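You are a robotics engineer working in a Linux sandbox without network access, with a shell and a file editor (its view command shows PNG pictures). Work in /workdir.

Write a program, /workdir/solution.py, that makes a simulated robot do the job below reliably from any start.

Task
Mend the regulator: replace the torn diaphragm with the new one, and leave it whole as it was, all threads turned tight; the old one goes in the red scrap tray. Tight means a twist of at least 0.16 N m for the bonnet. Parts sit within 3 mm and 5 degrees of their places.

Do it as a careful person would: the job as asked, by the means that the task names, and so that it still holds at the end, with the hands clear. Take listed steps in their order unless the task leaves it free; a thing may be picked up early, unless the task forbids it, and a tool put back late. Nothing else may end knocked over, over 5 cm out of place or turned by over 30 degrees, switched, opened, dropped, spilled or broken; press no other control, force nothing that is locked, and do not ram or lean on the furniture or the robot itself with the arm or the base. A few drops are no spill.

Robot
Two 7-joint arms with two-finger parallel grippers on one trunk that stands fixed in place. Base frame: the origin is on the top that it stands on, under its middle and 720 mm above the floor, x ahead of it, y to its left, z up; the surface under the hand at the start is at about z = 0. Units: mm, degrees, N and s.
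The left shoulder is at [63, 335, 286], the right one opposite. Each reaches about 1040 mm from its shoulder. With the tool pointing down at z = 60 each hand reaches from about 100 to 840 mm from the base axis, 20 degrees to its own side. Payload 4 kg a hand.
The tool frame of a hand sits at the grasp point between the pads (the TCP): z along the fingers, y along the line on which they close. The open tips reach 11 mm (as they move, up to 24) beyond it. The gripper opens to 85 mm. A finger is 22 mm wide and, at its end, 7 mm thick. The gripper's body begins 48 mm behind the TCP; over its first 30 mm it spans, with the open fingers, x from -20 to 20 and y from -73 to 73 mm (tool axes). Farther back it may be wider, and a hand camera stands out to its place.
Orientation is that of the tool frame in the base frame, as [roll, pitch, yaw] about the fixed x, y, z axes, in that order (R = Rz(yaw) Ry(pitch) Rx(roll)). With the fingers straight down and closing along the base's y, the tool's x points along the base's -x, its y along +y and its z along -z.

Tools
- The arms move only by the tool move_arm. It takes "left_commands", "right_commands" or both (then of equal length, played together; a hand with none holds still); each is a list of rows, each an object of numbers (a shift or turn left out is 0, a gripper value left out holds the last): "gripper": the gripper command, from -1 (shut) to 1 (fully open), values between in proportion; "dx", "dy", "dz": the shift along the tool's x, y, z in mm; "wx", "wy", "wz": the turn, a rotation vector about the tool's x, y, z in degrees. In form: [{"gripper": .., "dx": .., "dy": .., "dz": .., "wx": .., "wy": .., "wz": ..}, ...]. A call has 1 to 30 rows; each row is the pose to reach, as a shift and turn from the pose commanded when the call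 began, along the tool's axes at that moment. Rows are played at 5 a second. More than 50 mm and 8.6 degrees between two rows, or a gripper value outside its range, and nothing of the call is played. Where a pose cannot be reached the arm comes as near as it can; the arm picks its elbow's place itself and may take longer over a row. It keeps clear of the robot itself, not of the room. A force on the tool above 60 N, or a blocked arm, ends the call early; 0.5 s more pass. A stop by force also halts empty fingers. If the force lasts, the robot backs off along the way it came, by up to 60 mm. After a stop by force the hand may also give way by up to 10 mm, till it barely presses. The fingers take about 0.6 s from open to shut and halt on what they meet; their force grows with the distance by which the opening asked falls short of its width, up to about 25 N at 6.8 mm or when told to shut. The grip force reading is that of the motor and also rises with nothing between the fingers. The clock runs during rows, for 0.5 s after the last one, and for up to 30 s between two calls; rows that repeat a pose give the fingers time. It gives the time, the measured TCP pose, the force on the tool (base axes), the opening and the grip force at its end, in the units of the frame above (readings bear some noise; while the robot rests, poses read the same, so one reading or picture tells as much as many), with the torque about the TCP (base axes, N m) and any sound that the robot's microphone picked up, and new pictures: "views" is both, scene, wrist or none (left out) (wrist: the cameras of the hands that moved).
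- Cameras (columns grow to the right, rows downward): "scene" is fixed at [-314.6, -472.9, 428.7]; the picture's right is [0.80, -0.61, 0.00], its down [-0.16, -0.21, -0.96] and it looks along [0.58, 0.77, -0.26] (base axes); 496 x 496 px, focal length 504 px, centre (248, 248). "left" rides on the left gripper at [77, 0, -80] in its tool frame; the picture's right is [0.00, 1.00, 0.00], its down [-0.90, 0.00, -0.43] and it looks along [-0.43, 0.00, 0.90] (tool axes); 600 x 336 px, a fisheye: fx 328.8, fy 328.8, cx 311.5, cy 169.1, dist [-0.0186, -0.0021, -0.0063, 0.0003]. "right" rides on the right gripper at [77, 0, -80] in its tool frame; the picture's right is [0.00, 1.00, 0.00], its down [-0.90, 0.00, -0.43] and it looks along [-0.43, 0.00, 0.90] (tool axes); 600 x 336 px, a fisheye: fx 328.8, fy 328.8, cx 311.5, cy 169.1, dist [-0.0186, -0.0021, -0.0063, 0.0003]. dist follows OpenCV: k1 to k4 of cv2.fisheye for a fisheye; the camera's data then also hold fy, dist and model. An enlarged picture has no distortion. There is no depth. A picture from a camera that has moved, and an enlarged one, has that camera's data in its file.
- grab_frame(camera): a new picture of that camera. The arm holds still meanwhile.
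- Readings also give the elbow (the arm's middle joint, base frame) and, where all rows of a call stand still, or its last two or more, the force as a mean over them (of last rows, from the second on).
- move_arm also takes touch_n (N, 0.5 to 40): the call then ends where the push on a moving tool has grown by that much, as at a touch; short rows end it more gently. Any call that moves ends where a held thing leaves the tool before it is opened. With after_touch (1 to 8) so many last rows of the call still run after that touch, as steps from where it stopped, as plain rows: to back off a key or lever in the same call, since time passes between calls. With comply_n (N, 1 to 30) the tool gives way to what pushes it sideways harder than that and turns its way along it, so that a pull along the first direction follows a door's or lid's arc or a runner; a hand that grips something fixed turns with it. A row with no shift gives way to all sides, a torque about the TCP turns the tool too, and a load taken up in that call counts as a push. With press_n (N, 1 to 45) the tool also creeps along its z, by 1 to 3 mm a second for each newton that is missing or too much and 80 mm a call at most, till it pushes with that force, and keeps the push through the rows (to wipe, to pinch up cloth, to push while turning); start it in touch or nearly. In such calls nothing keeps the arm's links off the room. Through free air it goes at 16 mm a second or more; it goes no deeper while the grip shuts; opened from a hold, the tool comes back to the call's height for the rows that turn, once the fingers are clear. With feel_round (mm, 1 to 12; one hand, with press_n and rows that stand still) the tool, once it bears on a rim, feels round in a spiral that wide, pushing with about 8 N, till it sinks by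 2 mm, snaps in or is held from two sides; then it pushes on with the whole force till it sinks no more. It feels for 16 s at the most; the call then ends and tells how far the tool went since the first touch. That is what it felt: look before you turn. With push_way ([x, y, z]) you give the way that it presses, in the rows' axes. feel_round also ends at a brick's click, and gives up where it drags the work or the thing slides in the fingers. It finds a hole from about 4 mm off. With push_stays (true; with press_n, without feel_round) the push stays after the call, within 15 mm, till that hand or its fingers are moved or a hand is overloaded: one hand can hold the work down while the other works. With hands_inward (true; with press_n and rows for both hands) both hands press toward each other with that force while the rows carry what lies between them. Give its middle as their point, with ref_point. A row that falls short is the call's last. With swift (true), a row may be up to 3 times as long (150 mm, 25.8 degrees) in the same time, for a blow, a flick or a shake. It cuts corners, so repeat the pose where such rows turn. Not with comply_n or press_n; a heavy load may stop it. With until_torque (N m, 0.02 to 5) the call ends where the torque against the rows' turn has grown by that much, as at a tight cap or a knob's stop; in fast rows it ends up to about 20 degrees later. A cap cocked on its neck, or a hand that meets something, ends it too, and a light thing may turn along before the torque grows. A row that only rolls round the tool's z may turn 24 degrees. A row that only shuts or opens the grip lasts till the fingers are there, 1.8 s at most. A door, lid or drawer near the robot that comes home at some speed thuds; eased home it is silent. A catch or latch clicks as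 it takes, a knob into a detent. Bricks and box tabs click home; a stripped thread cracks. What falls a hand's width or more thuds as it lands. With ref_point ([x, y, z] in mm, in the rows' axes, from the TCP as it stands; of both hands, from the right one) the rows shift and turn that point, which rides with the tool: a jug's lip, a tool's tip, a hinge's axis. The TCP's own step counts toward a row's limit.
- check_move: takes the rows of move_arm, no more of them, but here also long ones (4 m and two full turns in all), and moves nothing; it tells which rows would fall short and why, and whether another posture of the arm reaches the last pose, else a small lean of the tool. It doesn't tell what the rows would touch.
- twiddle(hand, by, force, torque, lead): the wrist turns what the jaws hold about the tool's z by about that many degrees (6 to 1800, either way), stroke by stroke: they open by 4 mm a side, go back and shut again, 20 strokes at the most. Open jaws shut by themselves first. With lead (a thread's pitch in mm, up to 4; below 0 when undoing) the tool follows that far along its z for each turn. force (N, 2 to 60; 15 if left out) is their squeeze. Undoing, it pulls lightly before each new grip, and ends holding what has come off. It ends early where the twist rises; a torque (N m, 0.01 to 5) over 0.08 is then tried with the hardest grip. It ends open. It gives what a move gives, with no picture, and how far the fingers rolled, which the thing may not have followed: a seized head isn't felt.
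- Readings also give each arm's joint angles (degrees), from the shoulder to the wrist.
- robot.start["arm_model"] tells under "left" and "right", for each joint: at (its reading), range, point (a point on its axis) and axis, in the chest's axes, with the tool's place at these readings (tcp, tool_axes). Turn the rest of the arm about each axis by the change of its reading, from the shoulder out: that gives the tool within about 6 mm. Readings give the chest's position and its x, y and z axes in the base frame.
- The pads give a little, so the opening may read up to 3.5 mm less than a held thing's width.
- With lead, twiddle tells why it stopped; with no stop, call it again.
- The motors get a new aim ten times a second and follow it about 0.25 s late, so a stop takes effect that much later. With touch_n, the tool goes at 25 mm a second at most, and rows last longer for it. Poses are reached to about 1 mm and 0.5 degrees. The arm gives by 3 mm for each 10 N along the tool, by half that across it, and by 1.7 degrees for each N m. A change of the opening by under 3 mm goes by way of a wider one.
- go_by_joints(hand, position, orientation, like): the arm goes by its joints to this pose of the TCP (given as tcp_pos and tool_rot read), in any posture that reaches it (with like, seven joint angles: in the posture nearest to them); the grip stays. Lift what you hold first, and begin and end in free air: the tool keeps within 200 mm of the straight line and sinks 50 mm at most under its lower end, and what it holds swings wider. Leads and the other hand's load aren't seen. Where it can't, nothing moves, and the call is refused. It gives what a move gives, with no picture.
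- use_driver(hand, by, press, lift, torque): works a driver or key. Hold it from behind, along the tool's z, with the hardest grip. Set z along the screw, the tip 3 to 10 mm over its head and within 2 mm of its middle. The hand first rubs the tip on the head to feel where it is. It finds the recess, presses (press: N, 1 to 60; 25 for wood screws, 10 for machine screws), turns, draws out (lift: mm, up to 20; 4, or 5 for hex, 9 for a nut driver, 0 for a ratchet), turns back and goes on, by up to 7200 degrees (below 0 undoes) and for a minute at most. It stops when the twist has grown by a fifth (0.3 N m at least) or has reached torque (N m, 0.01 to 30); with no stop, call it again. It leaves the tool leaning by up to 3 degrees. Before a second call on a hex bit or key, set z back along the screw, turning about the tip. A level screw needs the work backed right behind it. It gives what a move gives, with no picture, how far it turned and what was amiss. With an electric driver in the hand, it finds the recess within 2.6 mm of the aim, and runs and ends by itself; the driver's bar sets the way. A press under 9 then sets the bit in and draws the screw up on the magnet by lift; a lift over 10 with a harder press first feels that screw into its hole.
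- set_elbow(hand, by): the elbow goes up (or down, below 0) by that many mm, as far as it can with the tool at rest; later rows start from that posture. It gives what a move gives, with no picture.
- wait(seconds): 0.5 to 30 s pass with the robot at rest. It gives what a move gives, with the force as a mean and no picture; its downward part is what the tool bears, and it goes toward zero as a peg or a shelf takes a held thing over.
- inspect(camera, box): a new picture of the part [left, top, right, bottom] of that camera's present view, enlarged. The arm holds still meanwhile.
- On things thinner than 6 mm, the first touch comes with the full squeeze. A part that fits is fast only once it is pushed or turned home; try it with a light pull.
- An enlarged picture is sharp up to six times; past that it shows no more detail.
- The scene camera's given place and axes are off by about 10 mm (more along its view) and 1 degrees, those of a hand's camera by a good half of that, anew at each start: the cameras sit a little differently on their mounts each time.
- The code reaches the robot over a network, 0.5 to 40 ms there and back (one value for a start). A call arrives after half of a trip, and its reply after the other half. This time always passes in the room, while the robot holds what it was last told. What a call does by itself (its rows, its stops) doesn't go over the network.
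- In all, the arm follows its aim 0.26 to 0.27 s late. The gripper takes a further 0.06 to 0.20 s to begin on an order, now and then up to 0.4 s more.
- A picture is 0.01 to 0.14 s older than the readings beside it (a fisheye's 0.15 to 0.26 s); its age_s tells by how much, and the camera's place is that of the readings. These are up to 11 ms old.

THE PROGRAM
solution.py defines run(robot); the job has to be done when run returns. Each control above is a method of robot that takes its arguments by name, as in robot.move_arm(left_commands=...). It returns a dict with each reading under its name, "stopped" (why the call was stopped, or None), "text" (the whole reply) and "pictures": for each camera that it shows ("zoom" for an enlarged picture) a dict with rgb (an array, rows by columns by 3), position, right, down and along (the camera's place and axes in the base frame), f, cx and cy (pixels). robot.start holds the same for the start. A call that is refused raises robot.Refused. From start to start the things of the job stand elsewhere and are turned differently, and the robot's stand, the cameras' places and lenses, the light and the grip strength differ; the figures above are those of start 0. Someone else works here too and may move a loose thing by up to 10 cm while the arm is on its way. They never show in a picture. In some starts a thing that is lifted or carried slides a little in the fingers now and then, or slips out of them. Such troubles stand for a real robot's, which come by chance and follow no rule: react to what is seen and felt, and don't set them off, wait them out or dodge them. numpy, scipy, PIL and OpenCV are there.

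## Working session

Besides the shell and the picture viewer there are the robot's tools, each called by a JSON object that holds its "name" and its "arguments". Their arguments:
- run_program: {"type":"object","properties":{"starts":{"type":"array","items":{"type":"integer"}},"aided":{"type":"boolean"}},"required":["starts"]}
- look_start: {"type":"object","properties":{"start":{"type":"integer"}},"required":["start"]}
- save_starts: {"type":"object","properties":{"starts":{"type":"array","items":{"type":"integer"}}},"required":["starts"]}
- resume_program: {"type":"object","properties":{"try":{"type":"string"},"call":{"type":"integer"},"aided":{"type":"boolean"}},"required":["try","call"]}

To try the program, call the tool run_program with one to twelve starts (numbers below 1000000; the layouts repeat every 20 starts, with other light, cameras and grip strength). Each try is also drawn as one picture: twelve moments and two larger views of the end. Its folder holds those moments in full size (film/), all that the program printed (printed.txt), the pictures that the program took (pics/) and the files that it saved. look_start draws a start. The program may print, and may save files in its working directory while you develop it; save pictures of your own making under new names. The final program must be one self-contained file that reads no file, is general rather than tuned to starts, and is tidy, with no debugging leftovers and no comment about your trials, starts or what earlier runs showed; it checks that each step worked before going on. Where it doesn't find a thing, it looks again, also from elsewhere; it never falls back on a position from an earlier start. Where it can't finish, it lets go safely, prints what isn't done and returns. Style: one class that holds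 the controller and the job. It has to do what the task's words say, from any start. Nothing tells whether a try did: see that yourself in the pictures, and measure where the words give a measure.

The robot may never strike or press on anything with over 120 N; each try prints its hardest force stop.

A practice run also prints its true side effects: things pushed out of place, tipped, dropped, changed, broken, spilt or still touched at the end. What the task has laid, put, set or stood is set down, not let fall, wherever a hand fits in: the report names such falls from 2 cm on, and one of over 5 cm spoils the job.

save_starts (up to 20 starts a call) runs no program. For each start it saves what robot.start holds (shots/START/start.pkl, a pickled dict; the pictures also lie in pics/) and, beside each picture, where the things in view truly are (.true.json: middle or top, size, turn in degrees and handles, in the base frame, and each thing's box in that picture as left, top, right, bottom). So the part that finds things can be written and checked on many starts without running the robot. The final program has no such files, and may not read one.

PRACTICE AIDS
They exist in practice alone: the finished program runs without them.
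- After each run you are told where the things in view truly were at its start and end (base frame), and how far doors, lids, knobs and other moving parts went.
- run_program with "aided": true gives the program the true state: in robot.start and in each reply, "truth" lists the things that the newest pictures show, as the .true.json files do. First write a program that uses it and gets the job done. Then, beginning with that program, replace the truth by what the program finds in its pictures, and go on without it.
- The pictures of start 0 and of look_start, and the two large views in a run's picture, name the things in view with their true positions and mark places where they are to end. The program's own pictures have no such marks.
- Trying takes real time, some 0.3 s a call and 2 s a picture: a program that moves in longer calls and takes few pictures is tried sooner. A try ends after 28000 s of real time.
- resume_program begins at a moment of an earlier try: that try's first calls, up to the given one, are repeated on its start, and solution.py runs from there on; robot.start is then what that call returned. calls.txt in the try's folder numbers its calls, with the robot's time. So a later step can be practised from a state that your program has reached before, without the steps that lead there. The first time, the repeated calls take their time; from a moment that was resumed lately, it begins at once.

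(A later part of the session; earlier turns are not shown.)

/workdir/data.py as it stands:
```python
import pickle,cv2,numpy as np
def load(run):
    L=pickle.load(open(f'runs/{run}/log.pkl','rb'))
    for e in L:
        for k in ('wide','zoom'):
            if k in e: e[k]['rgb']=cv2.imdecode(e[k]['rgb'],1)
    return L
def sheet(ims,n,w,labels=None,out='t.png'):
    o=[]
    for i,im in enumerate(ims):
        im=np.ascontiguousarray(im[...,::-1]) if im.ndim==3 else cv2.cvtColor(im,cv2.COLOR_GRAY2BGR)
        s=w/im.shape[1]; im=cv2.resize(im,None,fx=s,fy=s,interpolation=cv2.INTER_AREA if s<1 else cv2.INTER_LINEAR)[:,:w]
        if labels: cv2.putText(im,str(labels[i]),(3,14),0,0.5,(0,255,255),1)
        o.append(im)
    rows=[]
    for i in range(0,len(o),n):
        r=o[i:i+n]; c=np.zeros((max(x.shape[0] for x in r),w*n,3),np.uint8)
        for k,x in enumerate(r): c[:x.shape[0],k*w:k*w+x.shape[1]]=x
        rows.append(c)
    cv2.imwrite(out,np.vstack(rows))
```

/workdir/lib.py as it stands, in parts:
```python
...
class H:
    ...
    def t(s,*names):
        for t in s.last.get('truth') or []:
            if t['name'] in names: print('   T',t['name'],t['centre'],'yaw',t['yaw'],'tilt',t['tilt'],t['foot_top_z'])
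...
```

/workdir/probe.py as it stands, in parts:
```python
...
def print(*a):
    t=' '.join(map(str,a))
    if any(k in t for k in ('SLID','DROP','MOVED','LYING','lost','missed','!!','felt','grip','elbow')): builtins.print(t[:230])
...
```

{"name": "run_program", "arguments": {"starts": [12,14,15,16,17,18,19,22,24,25], "aided": true}}

```text
start 12: the program ran to its end; ended at 248 s after 262 calls; force stops 0; side effects: none; picture: runs/012_start12/film.png
truly, at the start (base frame, mm): diaphragm middle [192.0, 71.0, 11.0], turned -163.0 degrees; bonnet middle [295.0, 65.0, 88.0], turned -90.0 degrees; red scrap tray top [320.0, 230.0, 4.0], turned -90.0 degrees; dust cap middle [595.0, 600.0, 355.0], turned 0.0 degrees; gas meter middle [660.0, 585.0, 220.0], turned 0.0 degrees; regulator leaflet middle [565.0, 9.0, 133.0], turned -75.0 degrees; dust cap middle [725.0, 600.0, 355.0], turned 0.0 degrees; scrap tray middle [320.0, 230.0, 12.0], turned -90.0 degrees; pulse sensor middle [230.0, -230.0, 28.0], turned -90.0 degrees
truly, at the end (base frame, mm): diaphragm middle [295.0, 65.0, 69.0], turned -175.0 degrees; bonnet middle [295.0, 65.0, 93.0], turned 2.0 degrees; torn diaphragm middle [320.0, 215.0, 15.0], turned -85.0 degrees; red scrap tray top [320.0, 230.0, 4.0], turned -90.0 degrees; scrap tray middle [320.0, 230.0, 12.0], turned -90.0 degrees; regulator leaflet middle [565.0, 9.0, 133.0], turned -75.0 degrees; pulse sensor middle [230.0, -230.0, 28.0], turned -90.0 degrees; dust cap middle [595.0, 600.0, 355.0], turned 0.0 degrees; yellow hose plug middle [144.0, 432.0, 8.0], turned -90.0 degrees
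grip 37.9 [0.03, 0.01, -0.28]
elbow min 523.5

start 14: the program ran to its end; ended at 246 s after 259 calls; force stops 0; side effects: none; picture: runs/012_start14/film.png
truly, at the start (base frame, mm): diaphragm middle [111.0, 61.0, 11.0], turned -9.0 degrees; bonnet middle [295.0, 65.0, 88.0], turned -90.0 degrees; red scrap tray top [320.0, 230.0, 4.0], turned -90.0 degrees; regulator leaflet middle [540.0, -2.0, 133.0], turned -96.0 degrees; scrap tray middle [320.0, 230.0, 12.0], turned -90.0 degrees; yellow hose plug middle [144.0, 432.0, 8.0], turned -90.0 degrees
truly, at the end (base frame, mm): diaphragm middle [295.0, 64.0, 69.0], turned -32.0 degrees; bonnet middle [295.0, 65.0, 93.0], turned 2.0 degrees; torn diaphragm middle [319.0, 215.0, 15.0], turned -84.0 degrees; red scrap tray top [320.0, 230.0, 4.0], turned -90.0 degrees; scrap tray middle [320.0, 230.0, 12.0], turned -90.0 degrees; regulator leaflet middle [540.0, -2.0, 133.0], turned -96.0 degrees; pulse sensor middle [230.0, -230.0, 28.0], turned -90.0 degrees; yellow hose plug middle [144.0, 432.0, 8.0], turned -90.0 degrees
grip 29.4 [0.01, 0.01, -0.26]
elbow min 520.1

start 15: the program ran to its end; ended at 270 s after 268 calls; force stops 0; side effects: none; picture: runs/012_start15/film.png
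truly, at the start (base frame, mm): diaphragm middle [98.0, -25.0, 11.0], turned -173.0 degrees; bonnet middle [295.0, 65.0, 88.0], turned -90.0 degrees; red scrap tray top [320.0, 230.0, 4.0], turned -90.0 degrees; dust cap middle [595.0, 600.0, 355.0], turned 0.0 degrees; regulator leaflet middle [599.0, 45.0, 133.0], turned -90.0 degrees; gas meter middle [660.0, 585.0, 220.0], turned 0.0 degrees; scrap tray middle [320.0, 230.0, 12.0], turned -90.0 degrees; dust cap middle [725.0, 600.0, 355.0], turned 0.0 degrees; pulse sensor middle [230.0, -230.0, 28.0], turned -90.0 degrees; yellow hose plug middle [144.0, 432.0, 8.0], turned -90.0 degrees
truly, at the end (base frame, mm): diaphragm middle [295.0, 65.0, 69.0], turned 139.0 degrees; bonnet middle [295.0, 65.0, 93.0], turned 3.0 degrees; torn diaphragm middle [320.0, 215.0, 15.0], turned -85.0 degrees; red scrap tray top [320.0, 230.0, 4.0], turned -90.0 degrees; scrap tray middle [320.0, 230.0, 12.0], turned -90.0 degrees; regulator leaflet middle [599.0, 45.0, 133.0], turned -90.0 degrees; pulse sensor middle [230.0, -230.0, 28.0], turned -90.0 degrees; dust cap middle [595.0, 600.0, 355.0], turned 0.0 degrees; yellow hose plug middle [144.0, 432.0, 8.0], turned -90.0 degrees
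grip 35.8 [-0.07, 0.0, -0.31]
   SLID diaphragm 192.8 tcp [ 97.3 -25.1 117.9] off [ 0.2 -0.2 23.9] tilt 0 op 11.5 35.1
   !! 216.2 [295.6, 65.6, 92.9] ['the right tool went since the first touch: [0.4, 0.0, -2.7]']
diaphragm felt [295.0, 65.0, 69.0] 0 [58.0, 80.0]
elbow min 519.4

start 16: the program ran to its end; ended at 261 s after 270 calls; force stops 0; side effects: none; picture: runs/012_start16/film.png
truly, at the start (base frame, mm): diaphragm middle [291.0, -139.0, 11.0], turned -115.0 degrees; bonnet middle [295.0, 65.0, 88.0], turned -90.0 degrees; red scrap tray top [320.0, 230.0, 4.0], turned -90.0 degrees; regulator leaflet middle [542.0, 57.0, 133.0], turned -85.0 degrees; scrap tray middle [320.0, 230.0, 12.0], turned -90.0 degrees
truly, at the end (base frame, mm): diaphragm middle [295.0, 65.0, 69.0], turned -73.0 degrees; bonnet middle [295.0, 65.0, 93.0], turned 2.0 degrees; torn diaphragm middle [320.0, 215.0, 15.0], turned -84.0 degrees; red scrap tray top [320.0, 230.0, 4.0], turned -90.0 degrees; scrap tray middle [320.0, 230.0, 12.0], turned -90.0 degrees; regulator leaflet middle [542.0, 57.0, 133.0], turned -85.0 degrees; pulse sensor middle [230.0, -230.0, 28.0], turned -90.0 degrees; dust cap middle [595.0, 600.0, 355.0], turned 0.0 degrees; yellow hose plug middle [144.0, 432.0, 8.0], turned -90.0 degrees
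grip 29.3 [0.05, 0.01, -0.28]
   MOVED diaphragm [ 291. -139.   11.] [305.0, -174.0, 11.0]
   !! 209.4 [295.5, 65.7, 90.3] ['the right tool went since the first touch: [0.0, -0.2, -3.0]', 'stopped in row 3 (right hand): it sank and bears again, or is held from two sides; the commanded pose is now the measured one']
diaphragm felt [295.0, 66.0, 69.0] 1 [58.0, 81.0]
elbow min 518.9

start 17: the program ran to its end; ended at 146 s after 127 calls; force stops 0; side effects: none; picture: runs/012_start17/film.png
truly, at the start (base frame, mm): diaphragm middle [182.0, -43.0, 11.0], turned -74.0 degrees; bonnet middle [295.0, 65.0, 88.0], turned -90.0 degrees; red scrap tray top [320.0, 230.0, 4.0], turned -90.0 degrees; regulator leaflet middle [569.0, 10.0, 133.0], turned -94.0 degrees; scrap tray middle [320.0, 230.0, 12.0], turned -90.0 degrees; pulse sensor middle [230.0, -230.0, 28.0], turned -90.0 degrees; dust cap middle [595.0, 600.0, 355.0], turned 0.0 degrees
truly, at the end (base frame, mm): poppet middle [295.0, 65.0, 47.0], turned -90.0 degrees; diaphragm middle [182.0, -43.0, 11.0], turned -74.0 degrees; range spring middle [371.0, -60.0, 20.0], turned -104.0 degrees; bonnet middle [265.0, -64.0, 37.0], turned -24.0 degrees; torn diaphragm middle [315.0, 42.0, 55.0], turned 169.0 degrees; red scrap tray top [320.0, 230.0, 4.0], turned -90.0 degrees; scrap tray middle [320.0, 230.0, 12.0], turned -90.0 degrees; regulator leaflet middle [569.0, 10.0, 133.0], turned -94.0 degrees; pulse sensor middle [230.0, -230.0, 28.0], turned -90.0 degrees; dust cap middle [595.0, 600.0, 355.0], turned 0.0 degrees; yellow hose plug middle [144.0, 432.0, 8.0], turned -90.0 degrees
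grip 21.4 [0.02, -0.02, -0.23]
   SLID bonnet 111.1 tcp [264.6 -64.6 169.9] off [-0.2  0.6 22.9] tilt 0 op 32.9 22.0
   SLID range spring 131.9 tcp [295.1  65.7 131.8] off [-1.3 -0.6 35.8] tilt 1 op 20.0 21.3
   SLID range spring 134.1 tcp [365.3 -66.3 132.4] off [ 5.  -0.1 33.4] tilt 18 op 20.0 22.2
LYING {'name': 'torn diaphragm', 'centre': [315.0, 42.0, 55.0], 'size': [40.0, 40.0, 22.0], 'yaw': 169.0, 'tilt': 174, 'foot_top_z': [41.0, 69.0]}
elbow min 536.0

start 18: the program ran to its end; ended at 253 s after 259 calls; force stops 0; side effects: none; picture: runs/012_start18/film.png
truly, at the start (base frame, mm): diaphragm middle [301.0, 75.0, 11.0], turned 74.0 degrees; bonnet middle [295.0, 165.0, 88.0], turned -90.0 degrees; red scrap tray top [320.0, 330.0, 4.0], turned -90.0 degrees; dust cap middle [595.0, 700.0, 355.0], turned 0.0 degrees; regulator leaflet middle [550.0, 202.0, 133.0], turned -97.0 degrees; pulse sensor middle [230.0, -130.0, 28.0], turned -90.0 degrees; gas meter middle [660.0, 685.0, 220.0], turned 0.0 degrees; dust cap middle [725.0, 700.0, 355.0], turned 0.0 degrees; scrap tray middle [320.0, 330.0, 12.0], turned -90.0 degrees
truly, at the end (base frame, mm): diaphragm middle [295.0, 165.0, 69.0], turned 79.0 degrees; bonnet middle [295.0, 165.0, 93.0], turned -6.0 degrees; torn diaphragm middle [319.0, 315.0, 15.0], turned -87.0 degrees; red scrap tray top [320.0, 330.0, 4.0], turned -90.0 degrees; scrap tray middle [320.0, 330.0, 12.0], turned -90.0 degrees; regulator leaflet middle [550.0, 202.0, 133.0], turned -97.0 degrees; pulse sensor middle [230.0, -130.0, 28.0], turned -90.0 degrees; yellow hose plug middle [144.0, 532.0, 8.0], turned -90.0 degrees; dust cap middle [595.0, 700.0, 355.0], turned 0.0 degrees
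grip 31.5 [0.03, -0.04, -0.35]
elbow min 429.8

start 19: the program ran to its end; ended at 233 s after 251 calls; force stops 0; side effects: none; picture: runs/012_start19/film.png
truly, at the start (base frame, mm): diaphragm middle [335.0, 110.0, 11.0], turned -96.0 degrees; bonnet middle [245.0, 65.0, 88.0], turned -90.0 degrees; red scrap tray top [270.0, 230.0, 4.0], turned -90.0 degrees; regulator leaflet middle [536.0, 72.0, 133.0], turned -93.0 degrees; dust cap middle [545.0, 600.0, 355.0], turned 0.0 degrees; scrap tray middle [270.0, 230.0, 12.0], turned -90.0 degrees; pulse sensor middle [180.0, -230.0, 28.0], turned -90.0 degrees; gas meter middle [610.0, 585.0, 220.0], turned 0.0 degrees; dust cap middle [675.0, 600.0, 355.0], turned 0.0 degrees
truly, at the end (base frame, mm): diaphragm middle [245.0, 64.0, 69.0], turned -89.0 degrees; bonnet middle [245.0, 65.0, 93.0], turned 0.0 degrees; torn diaphragm middle [270.0, 215.0, 15.0], turned -87.0 degrees; red scrap tray top [270.0, 230.0, 4.0], turned -90.0 degrees; scrap tray middle [270.0, 230.0, 12.0], turned -90.0 degrees; regulator leaflet middle [536.0, 72.0, 133.0], turned -93.0 degrees; pulse sensor middle [180.0, -230.0, 28.0], turned -90.0 degrees; dust cap middle [545.0, 600.0, 355.0], turned 0.0 degrees; yellow hose plug middle [94.0, 432.0, 8.0], turned -90.0 degrees
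grip 38.8 [-0.01, -0.03, -0.29]
elbow min 533.4

start 22: the program ran to its end; ended at 241 s after 256 calls; force stops 0; side effects: none; picture: runs/012_start22/film.png
truly, at the start (base frame, mm): diaphragm middle [208.0, 169.0, 11.0], turned 81.0 degrees; bonnet middle [215.0, 55.0, 88.0], turned -180.0 degrees; red scrap tray top [380.0, 30.0, 4.0], turned -180.0 degrees; regulator leaflet middle [155.0, -163.0, 133.0], turned -180.0 degrees; scrap tray middle [380.0, 30.0, 12.0], turned -180.0 degrees; yellow hose middle [610.0, 307.0, 4.0]; yellow hose plug middle [582.0, 207.0, 8.0], turned -180.0 degrees
truly, at the end (base frame, mm): diaphragm middle [215.0, 55.0, 69.0], turned 76.0 degrees; bonnet middle [215.0, 55.0, 93.0], turned -96.0 degrees; torn diaphragm middle [366.0, 30.0, 15.0], turned 162.0 degrees; red scrap tray top [380.0, 30.0, 4.0], turned -180.0 degrees; scrap tray middle [380.0, 30.0, 12.0], turned -180.0 degrees; regulator leaflet middle [154.0, -170.0, 133.0], turned 179.0 degrees; pulse sensor middle [-80.0, 120.0, 28.0], turned -180.0 degrees; yellow hose plug middle [582.0, 207.0, 8.0], turned -180.0 degrees
grip 35.5 [0.0, 0.0, -0.29]
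   SLID range spring 208.9 tcp [165.4 174.5 132.2] off [-0.5 -0.3 27.2] tilt 1 op 19.9 35.9
elbow min 566.7

start 24: the program ran to its end; ended at 263 s after 272 calls; force stops 0; side effects: none; picture: runs/012_start24/film.png
truly, at the start (base frame, mm): diaphragm middle [87.0, -29.0, 11.0], turned 158.0 degrees; bonnet middle [245.0, 165.0, 88.0], turned -90.0 degrees; red scrap tray top [270.0, 330.0, 4.0], turned -90.0 degrees; dust cap middle [545.0, 700.0, 355.0], turned 0.0 degrees; gas meter middle [610.0, 685.0, 220.0], turned 0.0 degrees; regulator leaflet middle [538.0, 181.0, 133.0], turned -90.0 degrees; pulse sensor middle [180.0, -130.0, 28.0], turned -90.0 degrees; scrap tray middle [270.0, 330.0, 12.0], turned -90.0 degrees
truly, at the end (base frame, mm): bonnet middle [245.0, 165.0, 93.0], turned -6.0 degrees; torn diaphragm middle [270.0, 315.0, 15.0], turned -88.0 degrees; red scrap tray top [270.0, 330.0, 4.0], turned -90.0 degrees; scrap tray middle [270.0, 330.0, 12.0], turned -90.0 degrees; regulator leaflet middle [538.0, 181.0, 133.0], turned -90.0 degrees; pulse sensor middle [180.0, -130.0, 28.0], turned -90.0 degrees; dust cap middle [545.0, 700.0, 355.0], turned 0.0 degrees; yellow hose plug middle [94.0, 532.0, 8.0], turned -90.0 degrees
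grip 22.7 [0.0, -0.03, -0.28]
   MOVED diaphragm [ 87. -29.  11.] [115.0, -32.0, 11.0]
elbow min 451.2

start 25: the program ran to its end; ended at 267 s after 268 calls; force stops 0; side effects: none; picture: runs/012_start25/film.png
truly, at the start (base frame, mm): diaphragm middle [160.0, -12.0, 11.0], turned -180.0 degrees; bonnet middle [295.0, 65.0, 88.0], turned -90.0 degrees; red scrap tray top [320.0, 230.0, 4.0], turned -90.0 degrees; regulator leaflet middle [553.0, 111.0, 133.0], turned -74.0 degrees; pulse sensor middle [230.0, -230.0, 28.0], turned -90.0 degrees; scrap tray middle [320.0, 230.0, 12.0], turned -90.0 degrees; turbine meter leaflet middle [584.0, -450.0, 133.0], turned -90.0 degrees
truly, at the end (base frame, mm): diaphragm middle [295.0, 65.0, 69.0], turned 168.0 degrees; bonnet middle [295.0, 65.0, 93.0], turned 5.0 degrees; torn diaphragm middle [323.0, 217.0, 15.0], turned -85.0 degrees; red scrap tray top [320.0, 230.0, 4.0], turned -90.0 degrees; scrap tray middle [320.0, 230.0, 12.0], turned -90.0 degrees; regulator leaflet middle [553.0, 111.0, 133.0], turned -74.0 degrees; pulse sensor middle [230.0, -230.0, 28.0], turned -90.0 degrees; dust cap middle [595.0, 600.0, 355.0], turned 0.0 degrees; yellow hose plug middle [144.0, 432.0, 8.0], turned -90.0 degrees
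grip 29.1 [0.04, -0.03, -0.31]
   !! 206.4 [295.0, 63.9, 90.8] ['the right tool went since the first touch: [0.1, -1.7, -2.1]', 'stopped in row 3 (right hand): it sank and bears again, or is held from two sides; the commanded pose is now the measured one']
diaphragm felt [295.0, 64.0, 69.0] 1 [58.0, 81.0]
   !! 264.7 [295.0, 64.5, 111.0] ['the right tool went since the first touch: [-0.3, -0.4, -0.1]', 'stopped in row 3 (right hand): it sank and bears again, or is held from two sides; the commanded pose is now the measured one']
bonnet felt [295.0, 65.0, 93.0] 0 [56.0, 130.0]
elbow min 517.4
```

View /workdir/runs/012_start22/film.png

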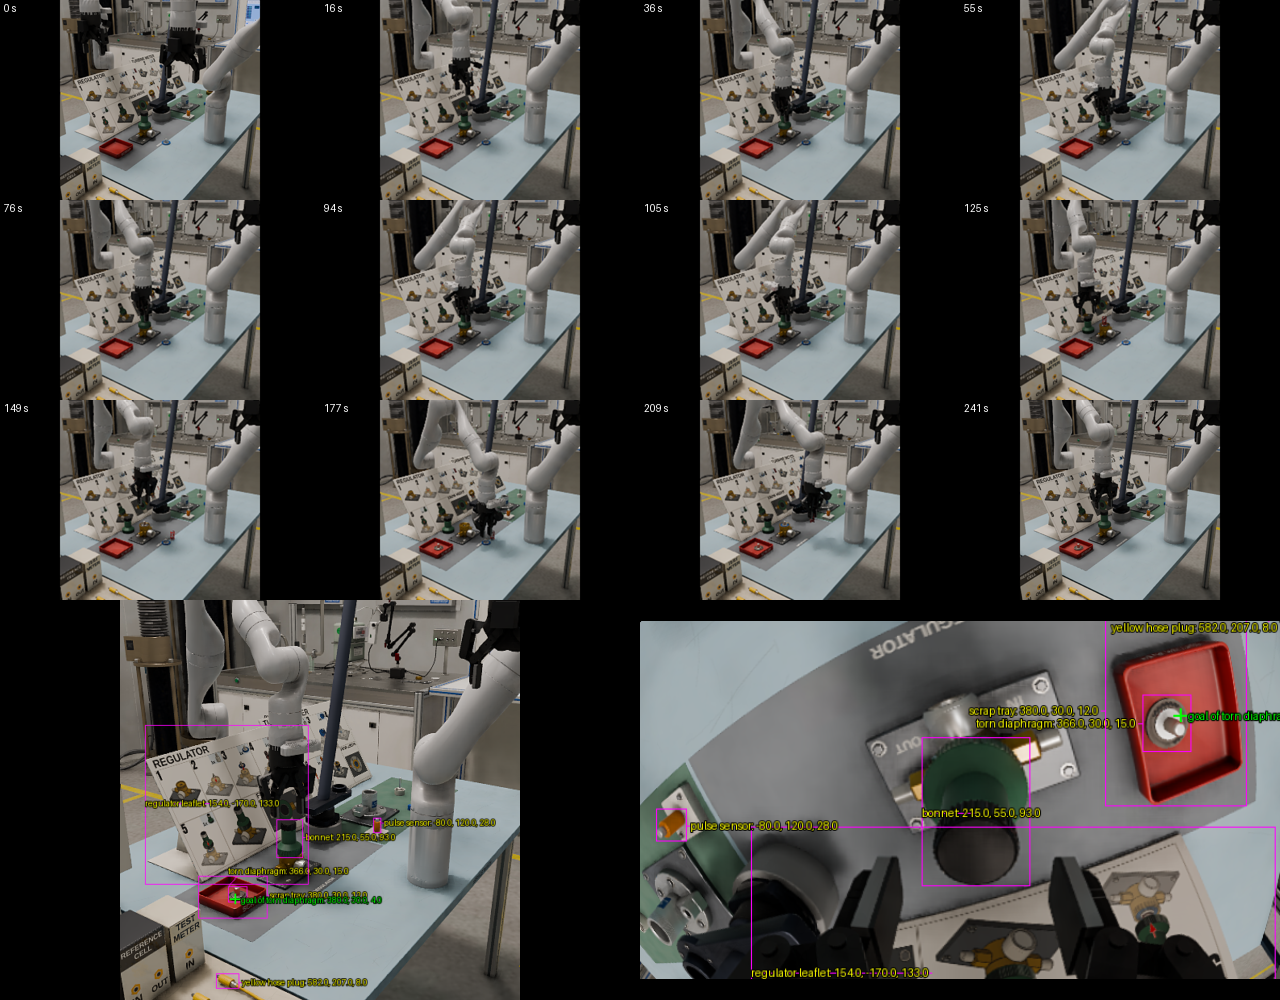

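```bash
cd /workdir && python3 - <<'E'
from data import *
L=load('012_start17')
Z=[e for e in L if 'zoom' in e][6:]
sheet([e['zoom']['rgb'] for e in Z],4,400,[e['tag'] for e in Z])
for e in L[9:]:
    print(e['tag'],[(t['name'][:6],t['centre'],t['tilt']) for t in e['truth'] if t['name'] in ('torn diaphragm','range spring')])
L=load('012_start22')
for e in L:
    print(e['tag'],e['tcp'],[(t['centre']) for t in e['truth'] if t['name'] in ('regulator leaflet',)])
E
```

```text
around bonnet []
held bonnet [('range ', [295.0, 65.0, 83.0], 0), ('torn d', [295.0, 65.0, 69.0], 0)]
left bonnet [('range ', [295.0, 65.0, 83.0], 0), ('torn d', [295.0, 65.0, 69.0], 0)]
hover range spring [('range ', [295.0, 65.0, 83.0], 0), ('torn d', [295.0, 65.0, 69.0], 0)]
around range spring [('range ', [295.0, 65.0, 83.0], 0), ('torn d', [295.0, 65.0, 69.0], 0)]
held range spring [('range ', [365.0, -65.0, 32.0], 18), ('torn d', [315.0, 42.0, 55.0], 174)]
left range spring [('range ', [371.0, -60.0, 20.0], 0), ('torn d', [315.0, 42.0, 55.0], 174)]
lying torn diaphragm [('range ', [371.0, -60.0, 20.0], 0), ('torn d', [315.0, 42.0, 55.0], 174)]
survey [170.3  -0.6 381.1] [[155.0, -163.0, 133.0]]
survey [259.2   0.4 379.6] [[155.0, -163.0, 133.0]]
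survey [300.2 130.1 380.7] [[155.0, -163.0, 133.0]]
cal [224.3  79.8 259.1] [[155.0, -163.0, 133.0]]
cal [221.3  53.2 229.8] [[155.0, -163.0, 133.0]]
cal [236.4  67.5 161. ] [[155.0, -163.0, 133.0]]
cal [223.4  74.3 155.2] [[155.0, -163.0, 133.0]]
cal [218.5  95.5 229.6] [[155.0, -163.0, 133.0]]
cal [217.5  53.7 160.2] [[155.0, -163.0, 133.0]]
around bonnet [215.1  55.  105.9] [[155.0, -163.0, 133.0]]
held bonnet [215.6 -45.2  62.9] [[154.0, -169.0, 133.0]]
left bonnet [215.5 -45.  109.8] [[154.0, -169.0, 133.0]]
hover range spring [217.1  55.9 140.3] [[154.0, -169.0, 133.0]]
around range spring [215.6  55.  103.3] [[154.0, -169.0, 133.0]]
held range spring [164.8 175.3  49.8] [[154.0, -169.0, 133.0]]
left range spring [164.5 175.   75.6] [[154.0, -169.0, 133.0]]
hover torn diaphragm [214.   54.3 115.8] [[154.0, -169.0, 133.0]]
around torn diaphragm [215.6  54.6  90. ] [[154.0, -169.0, 133.0]]
held torn diaphragm [364.8  30.7  45.3] [[154.0, -169.0, 133.0]]
left torn diaphragm [365.4  30.1  60.8] [[154.0, -169.0, 133.0]]
empty [214.9  55.1 129.1] [[154.0, -169.0, 133.0]]
hover diaphragm [207.6 169.1  56.5] [[154.0, -169.0, 133.0]]
around diaphragm [207.5 168.2  32.5] [[154.0, -169.0, 133.0]]
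held diaphragm [215.3  55.   98.5] [[154.0, -169.0, 133.0]]
left diaphragm [215.1  54.6 115.5] [[154.0, -169.0, 133.0]]
hover range spring [165.9 173.6  75.5] [[154.0, -169.0, 133.0]]
around range spring [165.8 174.9  40.1] [[154.0, -169.0, 133.0]]
held range spring [215.4  54.9 129.6] [[154.0, -169.0, 133.0]]
left range spring [215.1  54.9 138.3] [[154.0, -169.0, 133.0]]
hover bonnet [217.1 -46.1 108.5] [[154.0, -169.0, 133.0]]
around bonnet [216.9 -45.   55. ] [[154.0, -169.0, 133.0]]
held bonnet [214.8  54.8 121. ] [[154.0, -170.0, 133.0]]
left bonnet [214.7  55.1 165. ] [[154.0, -170.0, 133.0]]
```

View /workdir/t.png

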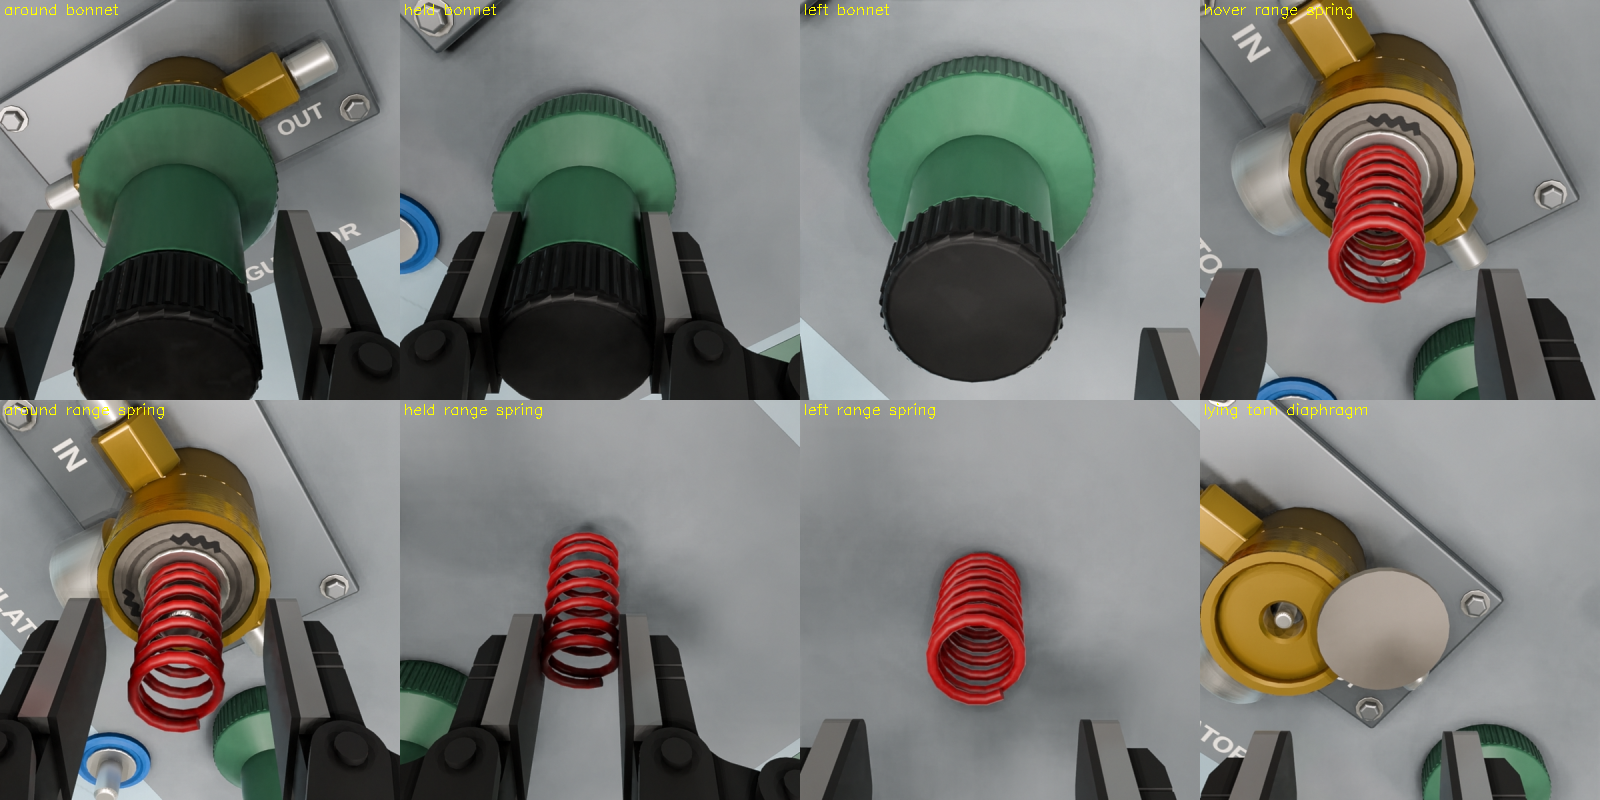

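```bash
cd /workdir && python3 - <<'E'
from data import *
import glob,os
runs=sorted(os.path.basename(os.path.dirname(f)) for f in glob.glob('runs/01[12]*/log.pkl'))
ims=[];lab=[]
for r in runs:
    L=load(r)
    d={e['tag']:e for e in L}
    for t in ('held bonnet','hover torn diaphragm','hover diaphragm'):
        if t in d: ims.append(d[t]['zoom']['rgb']); lab.append(r[4:])
        else: ims.append(np.zeros((600,600,3),np.uint8)); lab.append('')
sheet(ims,9,200,lab)
print({k:v for k,v in L[3]['zoom'].items() if k!='rgb'})
print({k:v for k,v in L[3]['wide'].items() if k!='rgb'})
E
```

```text
{'position': array([348.4, 155.3, 340.1]), 'right': array([ 0.8615, -0.5077, -0.0051]), 'down': array([-0.4562, -0.7785,  0.4309]), 'along': array([-0.2228, -0.3689, -0.9024]), 'f': 1428.7, 'cx': 295.4, 'cy': 376.4, 'age_s': 0.177}
{'position': array([348.2, 155.4, 340.1]), 'right': array([ 0.8626, -0.5058, -0.0051]), 'down': array([-0.4545, -0.7796,  0.4309]), 'along': array([-0.222 , -0.3694, -0.9024]), 'f': 328.8, 'cx': 311.5, 'cy': 169.1, 'fy': 328.8, 'dist': array([-0.0186, -0.0021, -0.0063,  0.0003]), 'model': 'fisheye', 'age_s': 0.184}
```

View /workdir/t.png

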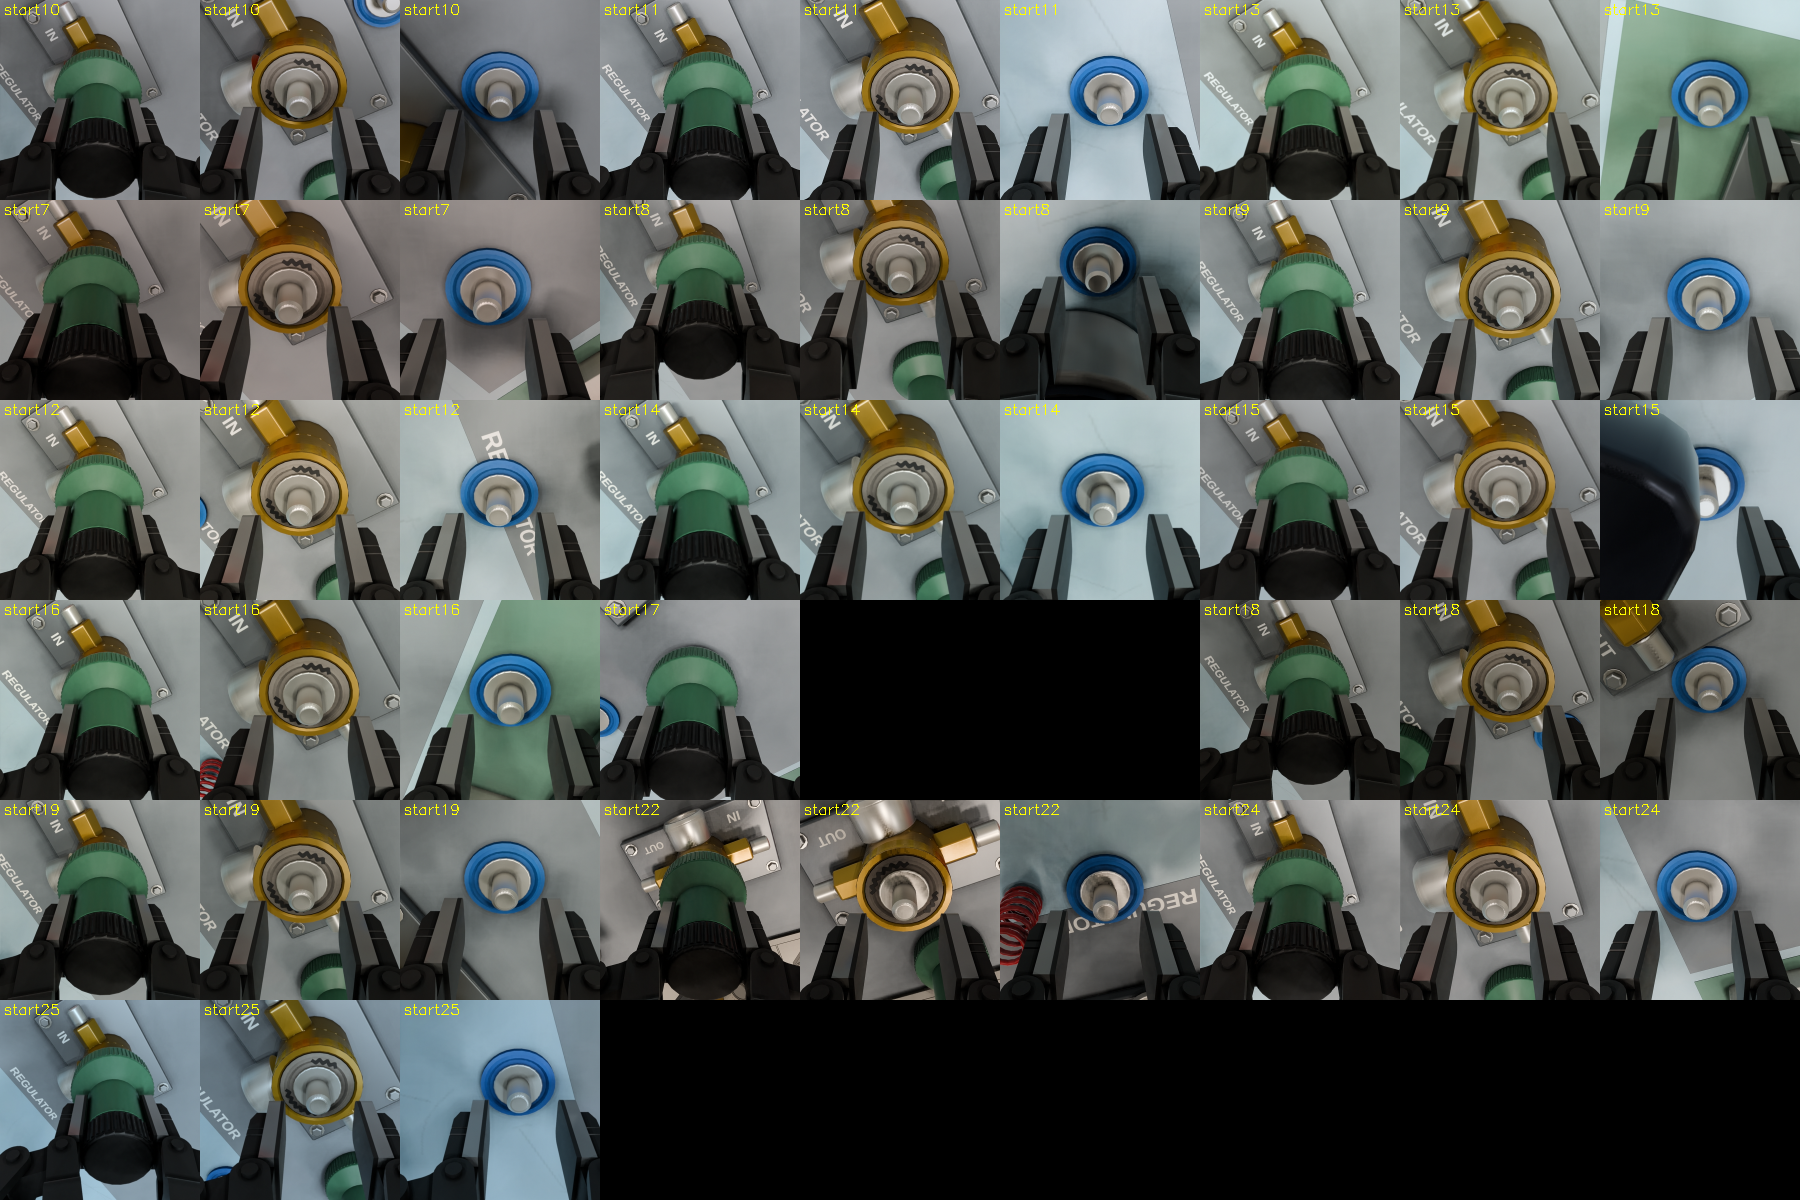

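```bash
cd /workdir && cat >> data.py <<'E'
import glob,os
def allruns(pat='runs/01[12]*/log.pkl'): return sorted(os.path.basename(os.path.dirname(f)) for f in glob.glob(pat))
E
python3 - <<'E'
from data import *
np.set_printoptions(precision=2,suppress=True,linewidth=200)
def sc(rgb):
    l=np.log(cv2.GaussianBlur(rgb.astype(np.float32),(0,0),1.2)+10); R,G,B=l[...,0],l[...,1],l[...,2]
    return dict(green=G-np.maximum(R,B),gr=G-R,blue=B-R,red=R-np.maximum(G,B),brass=np.minimum(R,G)-B)
for r in allruns():
    L=load(r); d={e['tag']:e for e in L}
    s=sc(L[3]['zoom']['rgb']); m=np.median(np.log(L[3]['zoom']['rgb'].reshape(-1,3)+10.),0); 
    out=f"{r[4:]:8s} mat R-G {m[0]-m[1]:5.2f} B-G {m[2]-m[1]:5.2f} v {np.exp(m[1]):4.0f}|"
    g=s['green']; k=cv2.erode((g>np.median(g)+0.08).astype(np.uint8),np.ones((9,9)))>0; out+=f" green bg {np.median(g):5.2f} {np.percentile(g[k],[2,50,98])} gr {np.percentile(s['gr'][k],[2,50])}"
    if 'hover diaphragm' in d:
        g=sc(d['hover diaphragm']['zoom']['rgb'])['blue']; k=cv2.erode((g>0.55).astype(np.uint8),np.ones((9,9)))>0; out+=f" blue bg {np.median(g):5.2f} {np.percentile(g[k],[2,50,98])}"
    g=sc(d['left range spring']['zoom']['rgb'])['red']; k=cv2.erode((g>0.4).astype(np.uint8),np.ones((5,5)))>0; out+=f" red {np.percentile(g[k],[2,50,98])}"
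    print(out)
E
```

```text
start10  mat R-G -0.01 B-G  0.02 v  140| green bg -0.02 [0.14 0.25 0.29] gr [0.26 0.41] blue bg  0.03 [0.72 1.28 1.95] red [0.49 1.22 2.03]
start11  mat R-G -0.03 B-G  0.01 v  167| green bg -0.02 [0.15 0.24 0.28] gr [0.29 0.44] blue bg  0.12 [0.84 1.28 1.98] red [0.42 1.22 1.97]
start13  mat R-G -0.04 B-G -0.02 v  176| green bg  0.02 [0.22 0.3  0.37] gr [0.27 0.41] blue bg  0.04 [0.87 1.3  1.76] red [0.48 1.07 1.74]
start7   mat R-G  0.06 B-G -0.03 v  147| green bg -0.05 [0.16 0.29 0.34] gr [0.17 0.35] blue bg -0.07 [0.69 1.09 1.72] red [0.47 1.21 1.83]
start8   mat R-G  0.00 B-G -0.01 v  156| green bg -0.00 [0.18 0.27 0.33] gr [0.22 0.38] blue bg  0.07 [0.88 1.52 1.83] red [0.42 1.17 1.93]
start9   mat R-G -0.03 B-G  0.00 v  158| green bg -0.00 [0.18 0.25 0.31] gr [0.26 0.41] blue bg  0.04 [0.85 1.38 1.98] red [0.46 1.12 1.85]
start12  mat R-G  0.00 B-G -0.03 v  162| green bg  0.00 [0.21 0.29 0.35] gr [0.24 0.38] blue bg -0.01 [0.69 1.22 1.75] red [0.43 1.14 1.88]
start14  mat R-G -0.07 B-G  0.00 v  165| green bg -0.00 [0.17 0.26 0.3 ] gr [0.31 0.5 ] blue bg  0.13 [0.96 1.58 2.15] red [0.48 1.18 1.77]
start15  mat R-G -0.02 B-G -0.01 v  154| green bg -0.01 [0.17 0.26 0.31] gr [0.26 0.4 ] blue bg  0.14 [0.87 1.21 1.57] red [0.42 1.18 1.89]
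start16  mat R-G -0.05 B-G -0.03 v  154| green bg  0.02 [0.21 0.29 0.34] gr [0.29 0.46] blue bg  0.06 [1.04 1.54 2.12] red [0.43 1.31 2.13]
start17  mat R-G -0.01 B-G  0.00 v  160| green bg -0.01 [0.17 0.25 0.29] gr [0.28 0.42] red [0.69 1.35 1.98]
start18  mat R-G -0.01 B-G -0.02 v  127| green bg  0.01 [0.22 0.32 0.36] gr [0.27 0.44] blue bg -0.02 [0.85 1.43 1.9 ] red [0.45 1.26 1.95]
start19  mat R-G -0.04 B-G -0.02 v  145| green bg  0.02 [0.19 0.29 0.33] gr [0.28 0.47] blue bg  0.02 [0.86 1.39 2.08] red [0.43 1.21 1.87]
start22  mat R-G  0.05 B-G -0.06 v  115| green bg -0.03 [0.15 0.3  0.34] gr [0.15 0.41] blue bg  0.04 [1.03 1.54 1.98] red [0.54 1.21 1.86]
start24  mat R-G  0.00 B-G -0.01 v  159| green bg -0.00 [0.16 0.28 0.32] gr [0.2  0.42] blue bg  0.01 [0.77 1.21 1.78] red [0.45 1.2  1.98]
start25  mat R-G -0.12 B-G  0.08 v  154| green bg -0.07 [0.09 0.18 0.22] gr [0.35 0.54] blue bg  0.28 [0.99 1.57 2.13] red [0.49 1.07 1.71]
```

```bash
cd /workdir && python3 - <<'E'
from data import *
ims=[];lab=[]
for r in ('012_start22','011_start13','012_start25','011_start8'):
    L=load(r)
    for e in L[:6]: ims.append(e['wide']['rgb']); lab.append(r[4:]+e['tag'])
sheet(ims,3,600,lab)
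E
```

```text
(no output)
```

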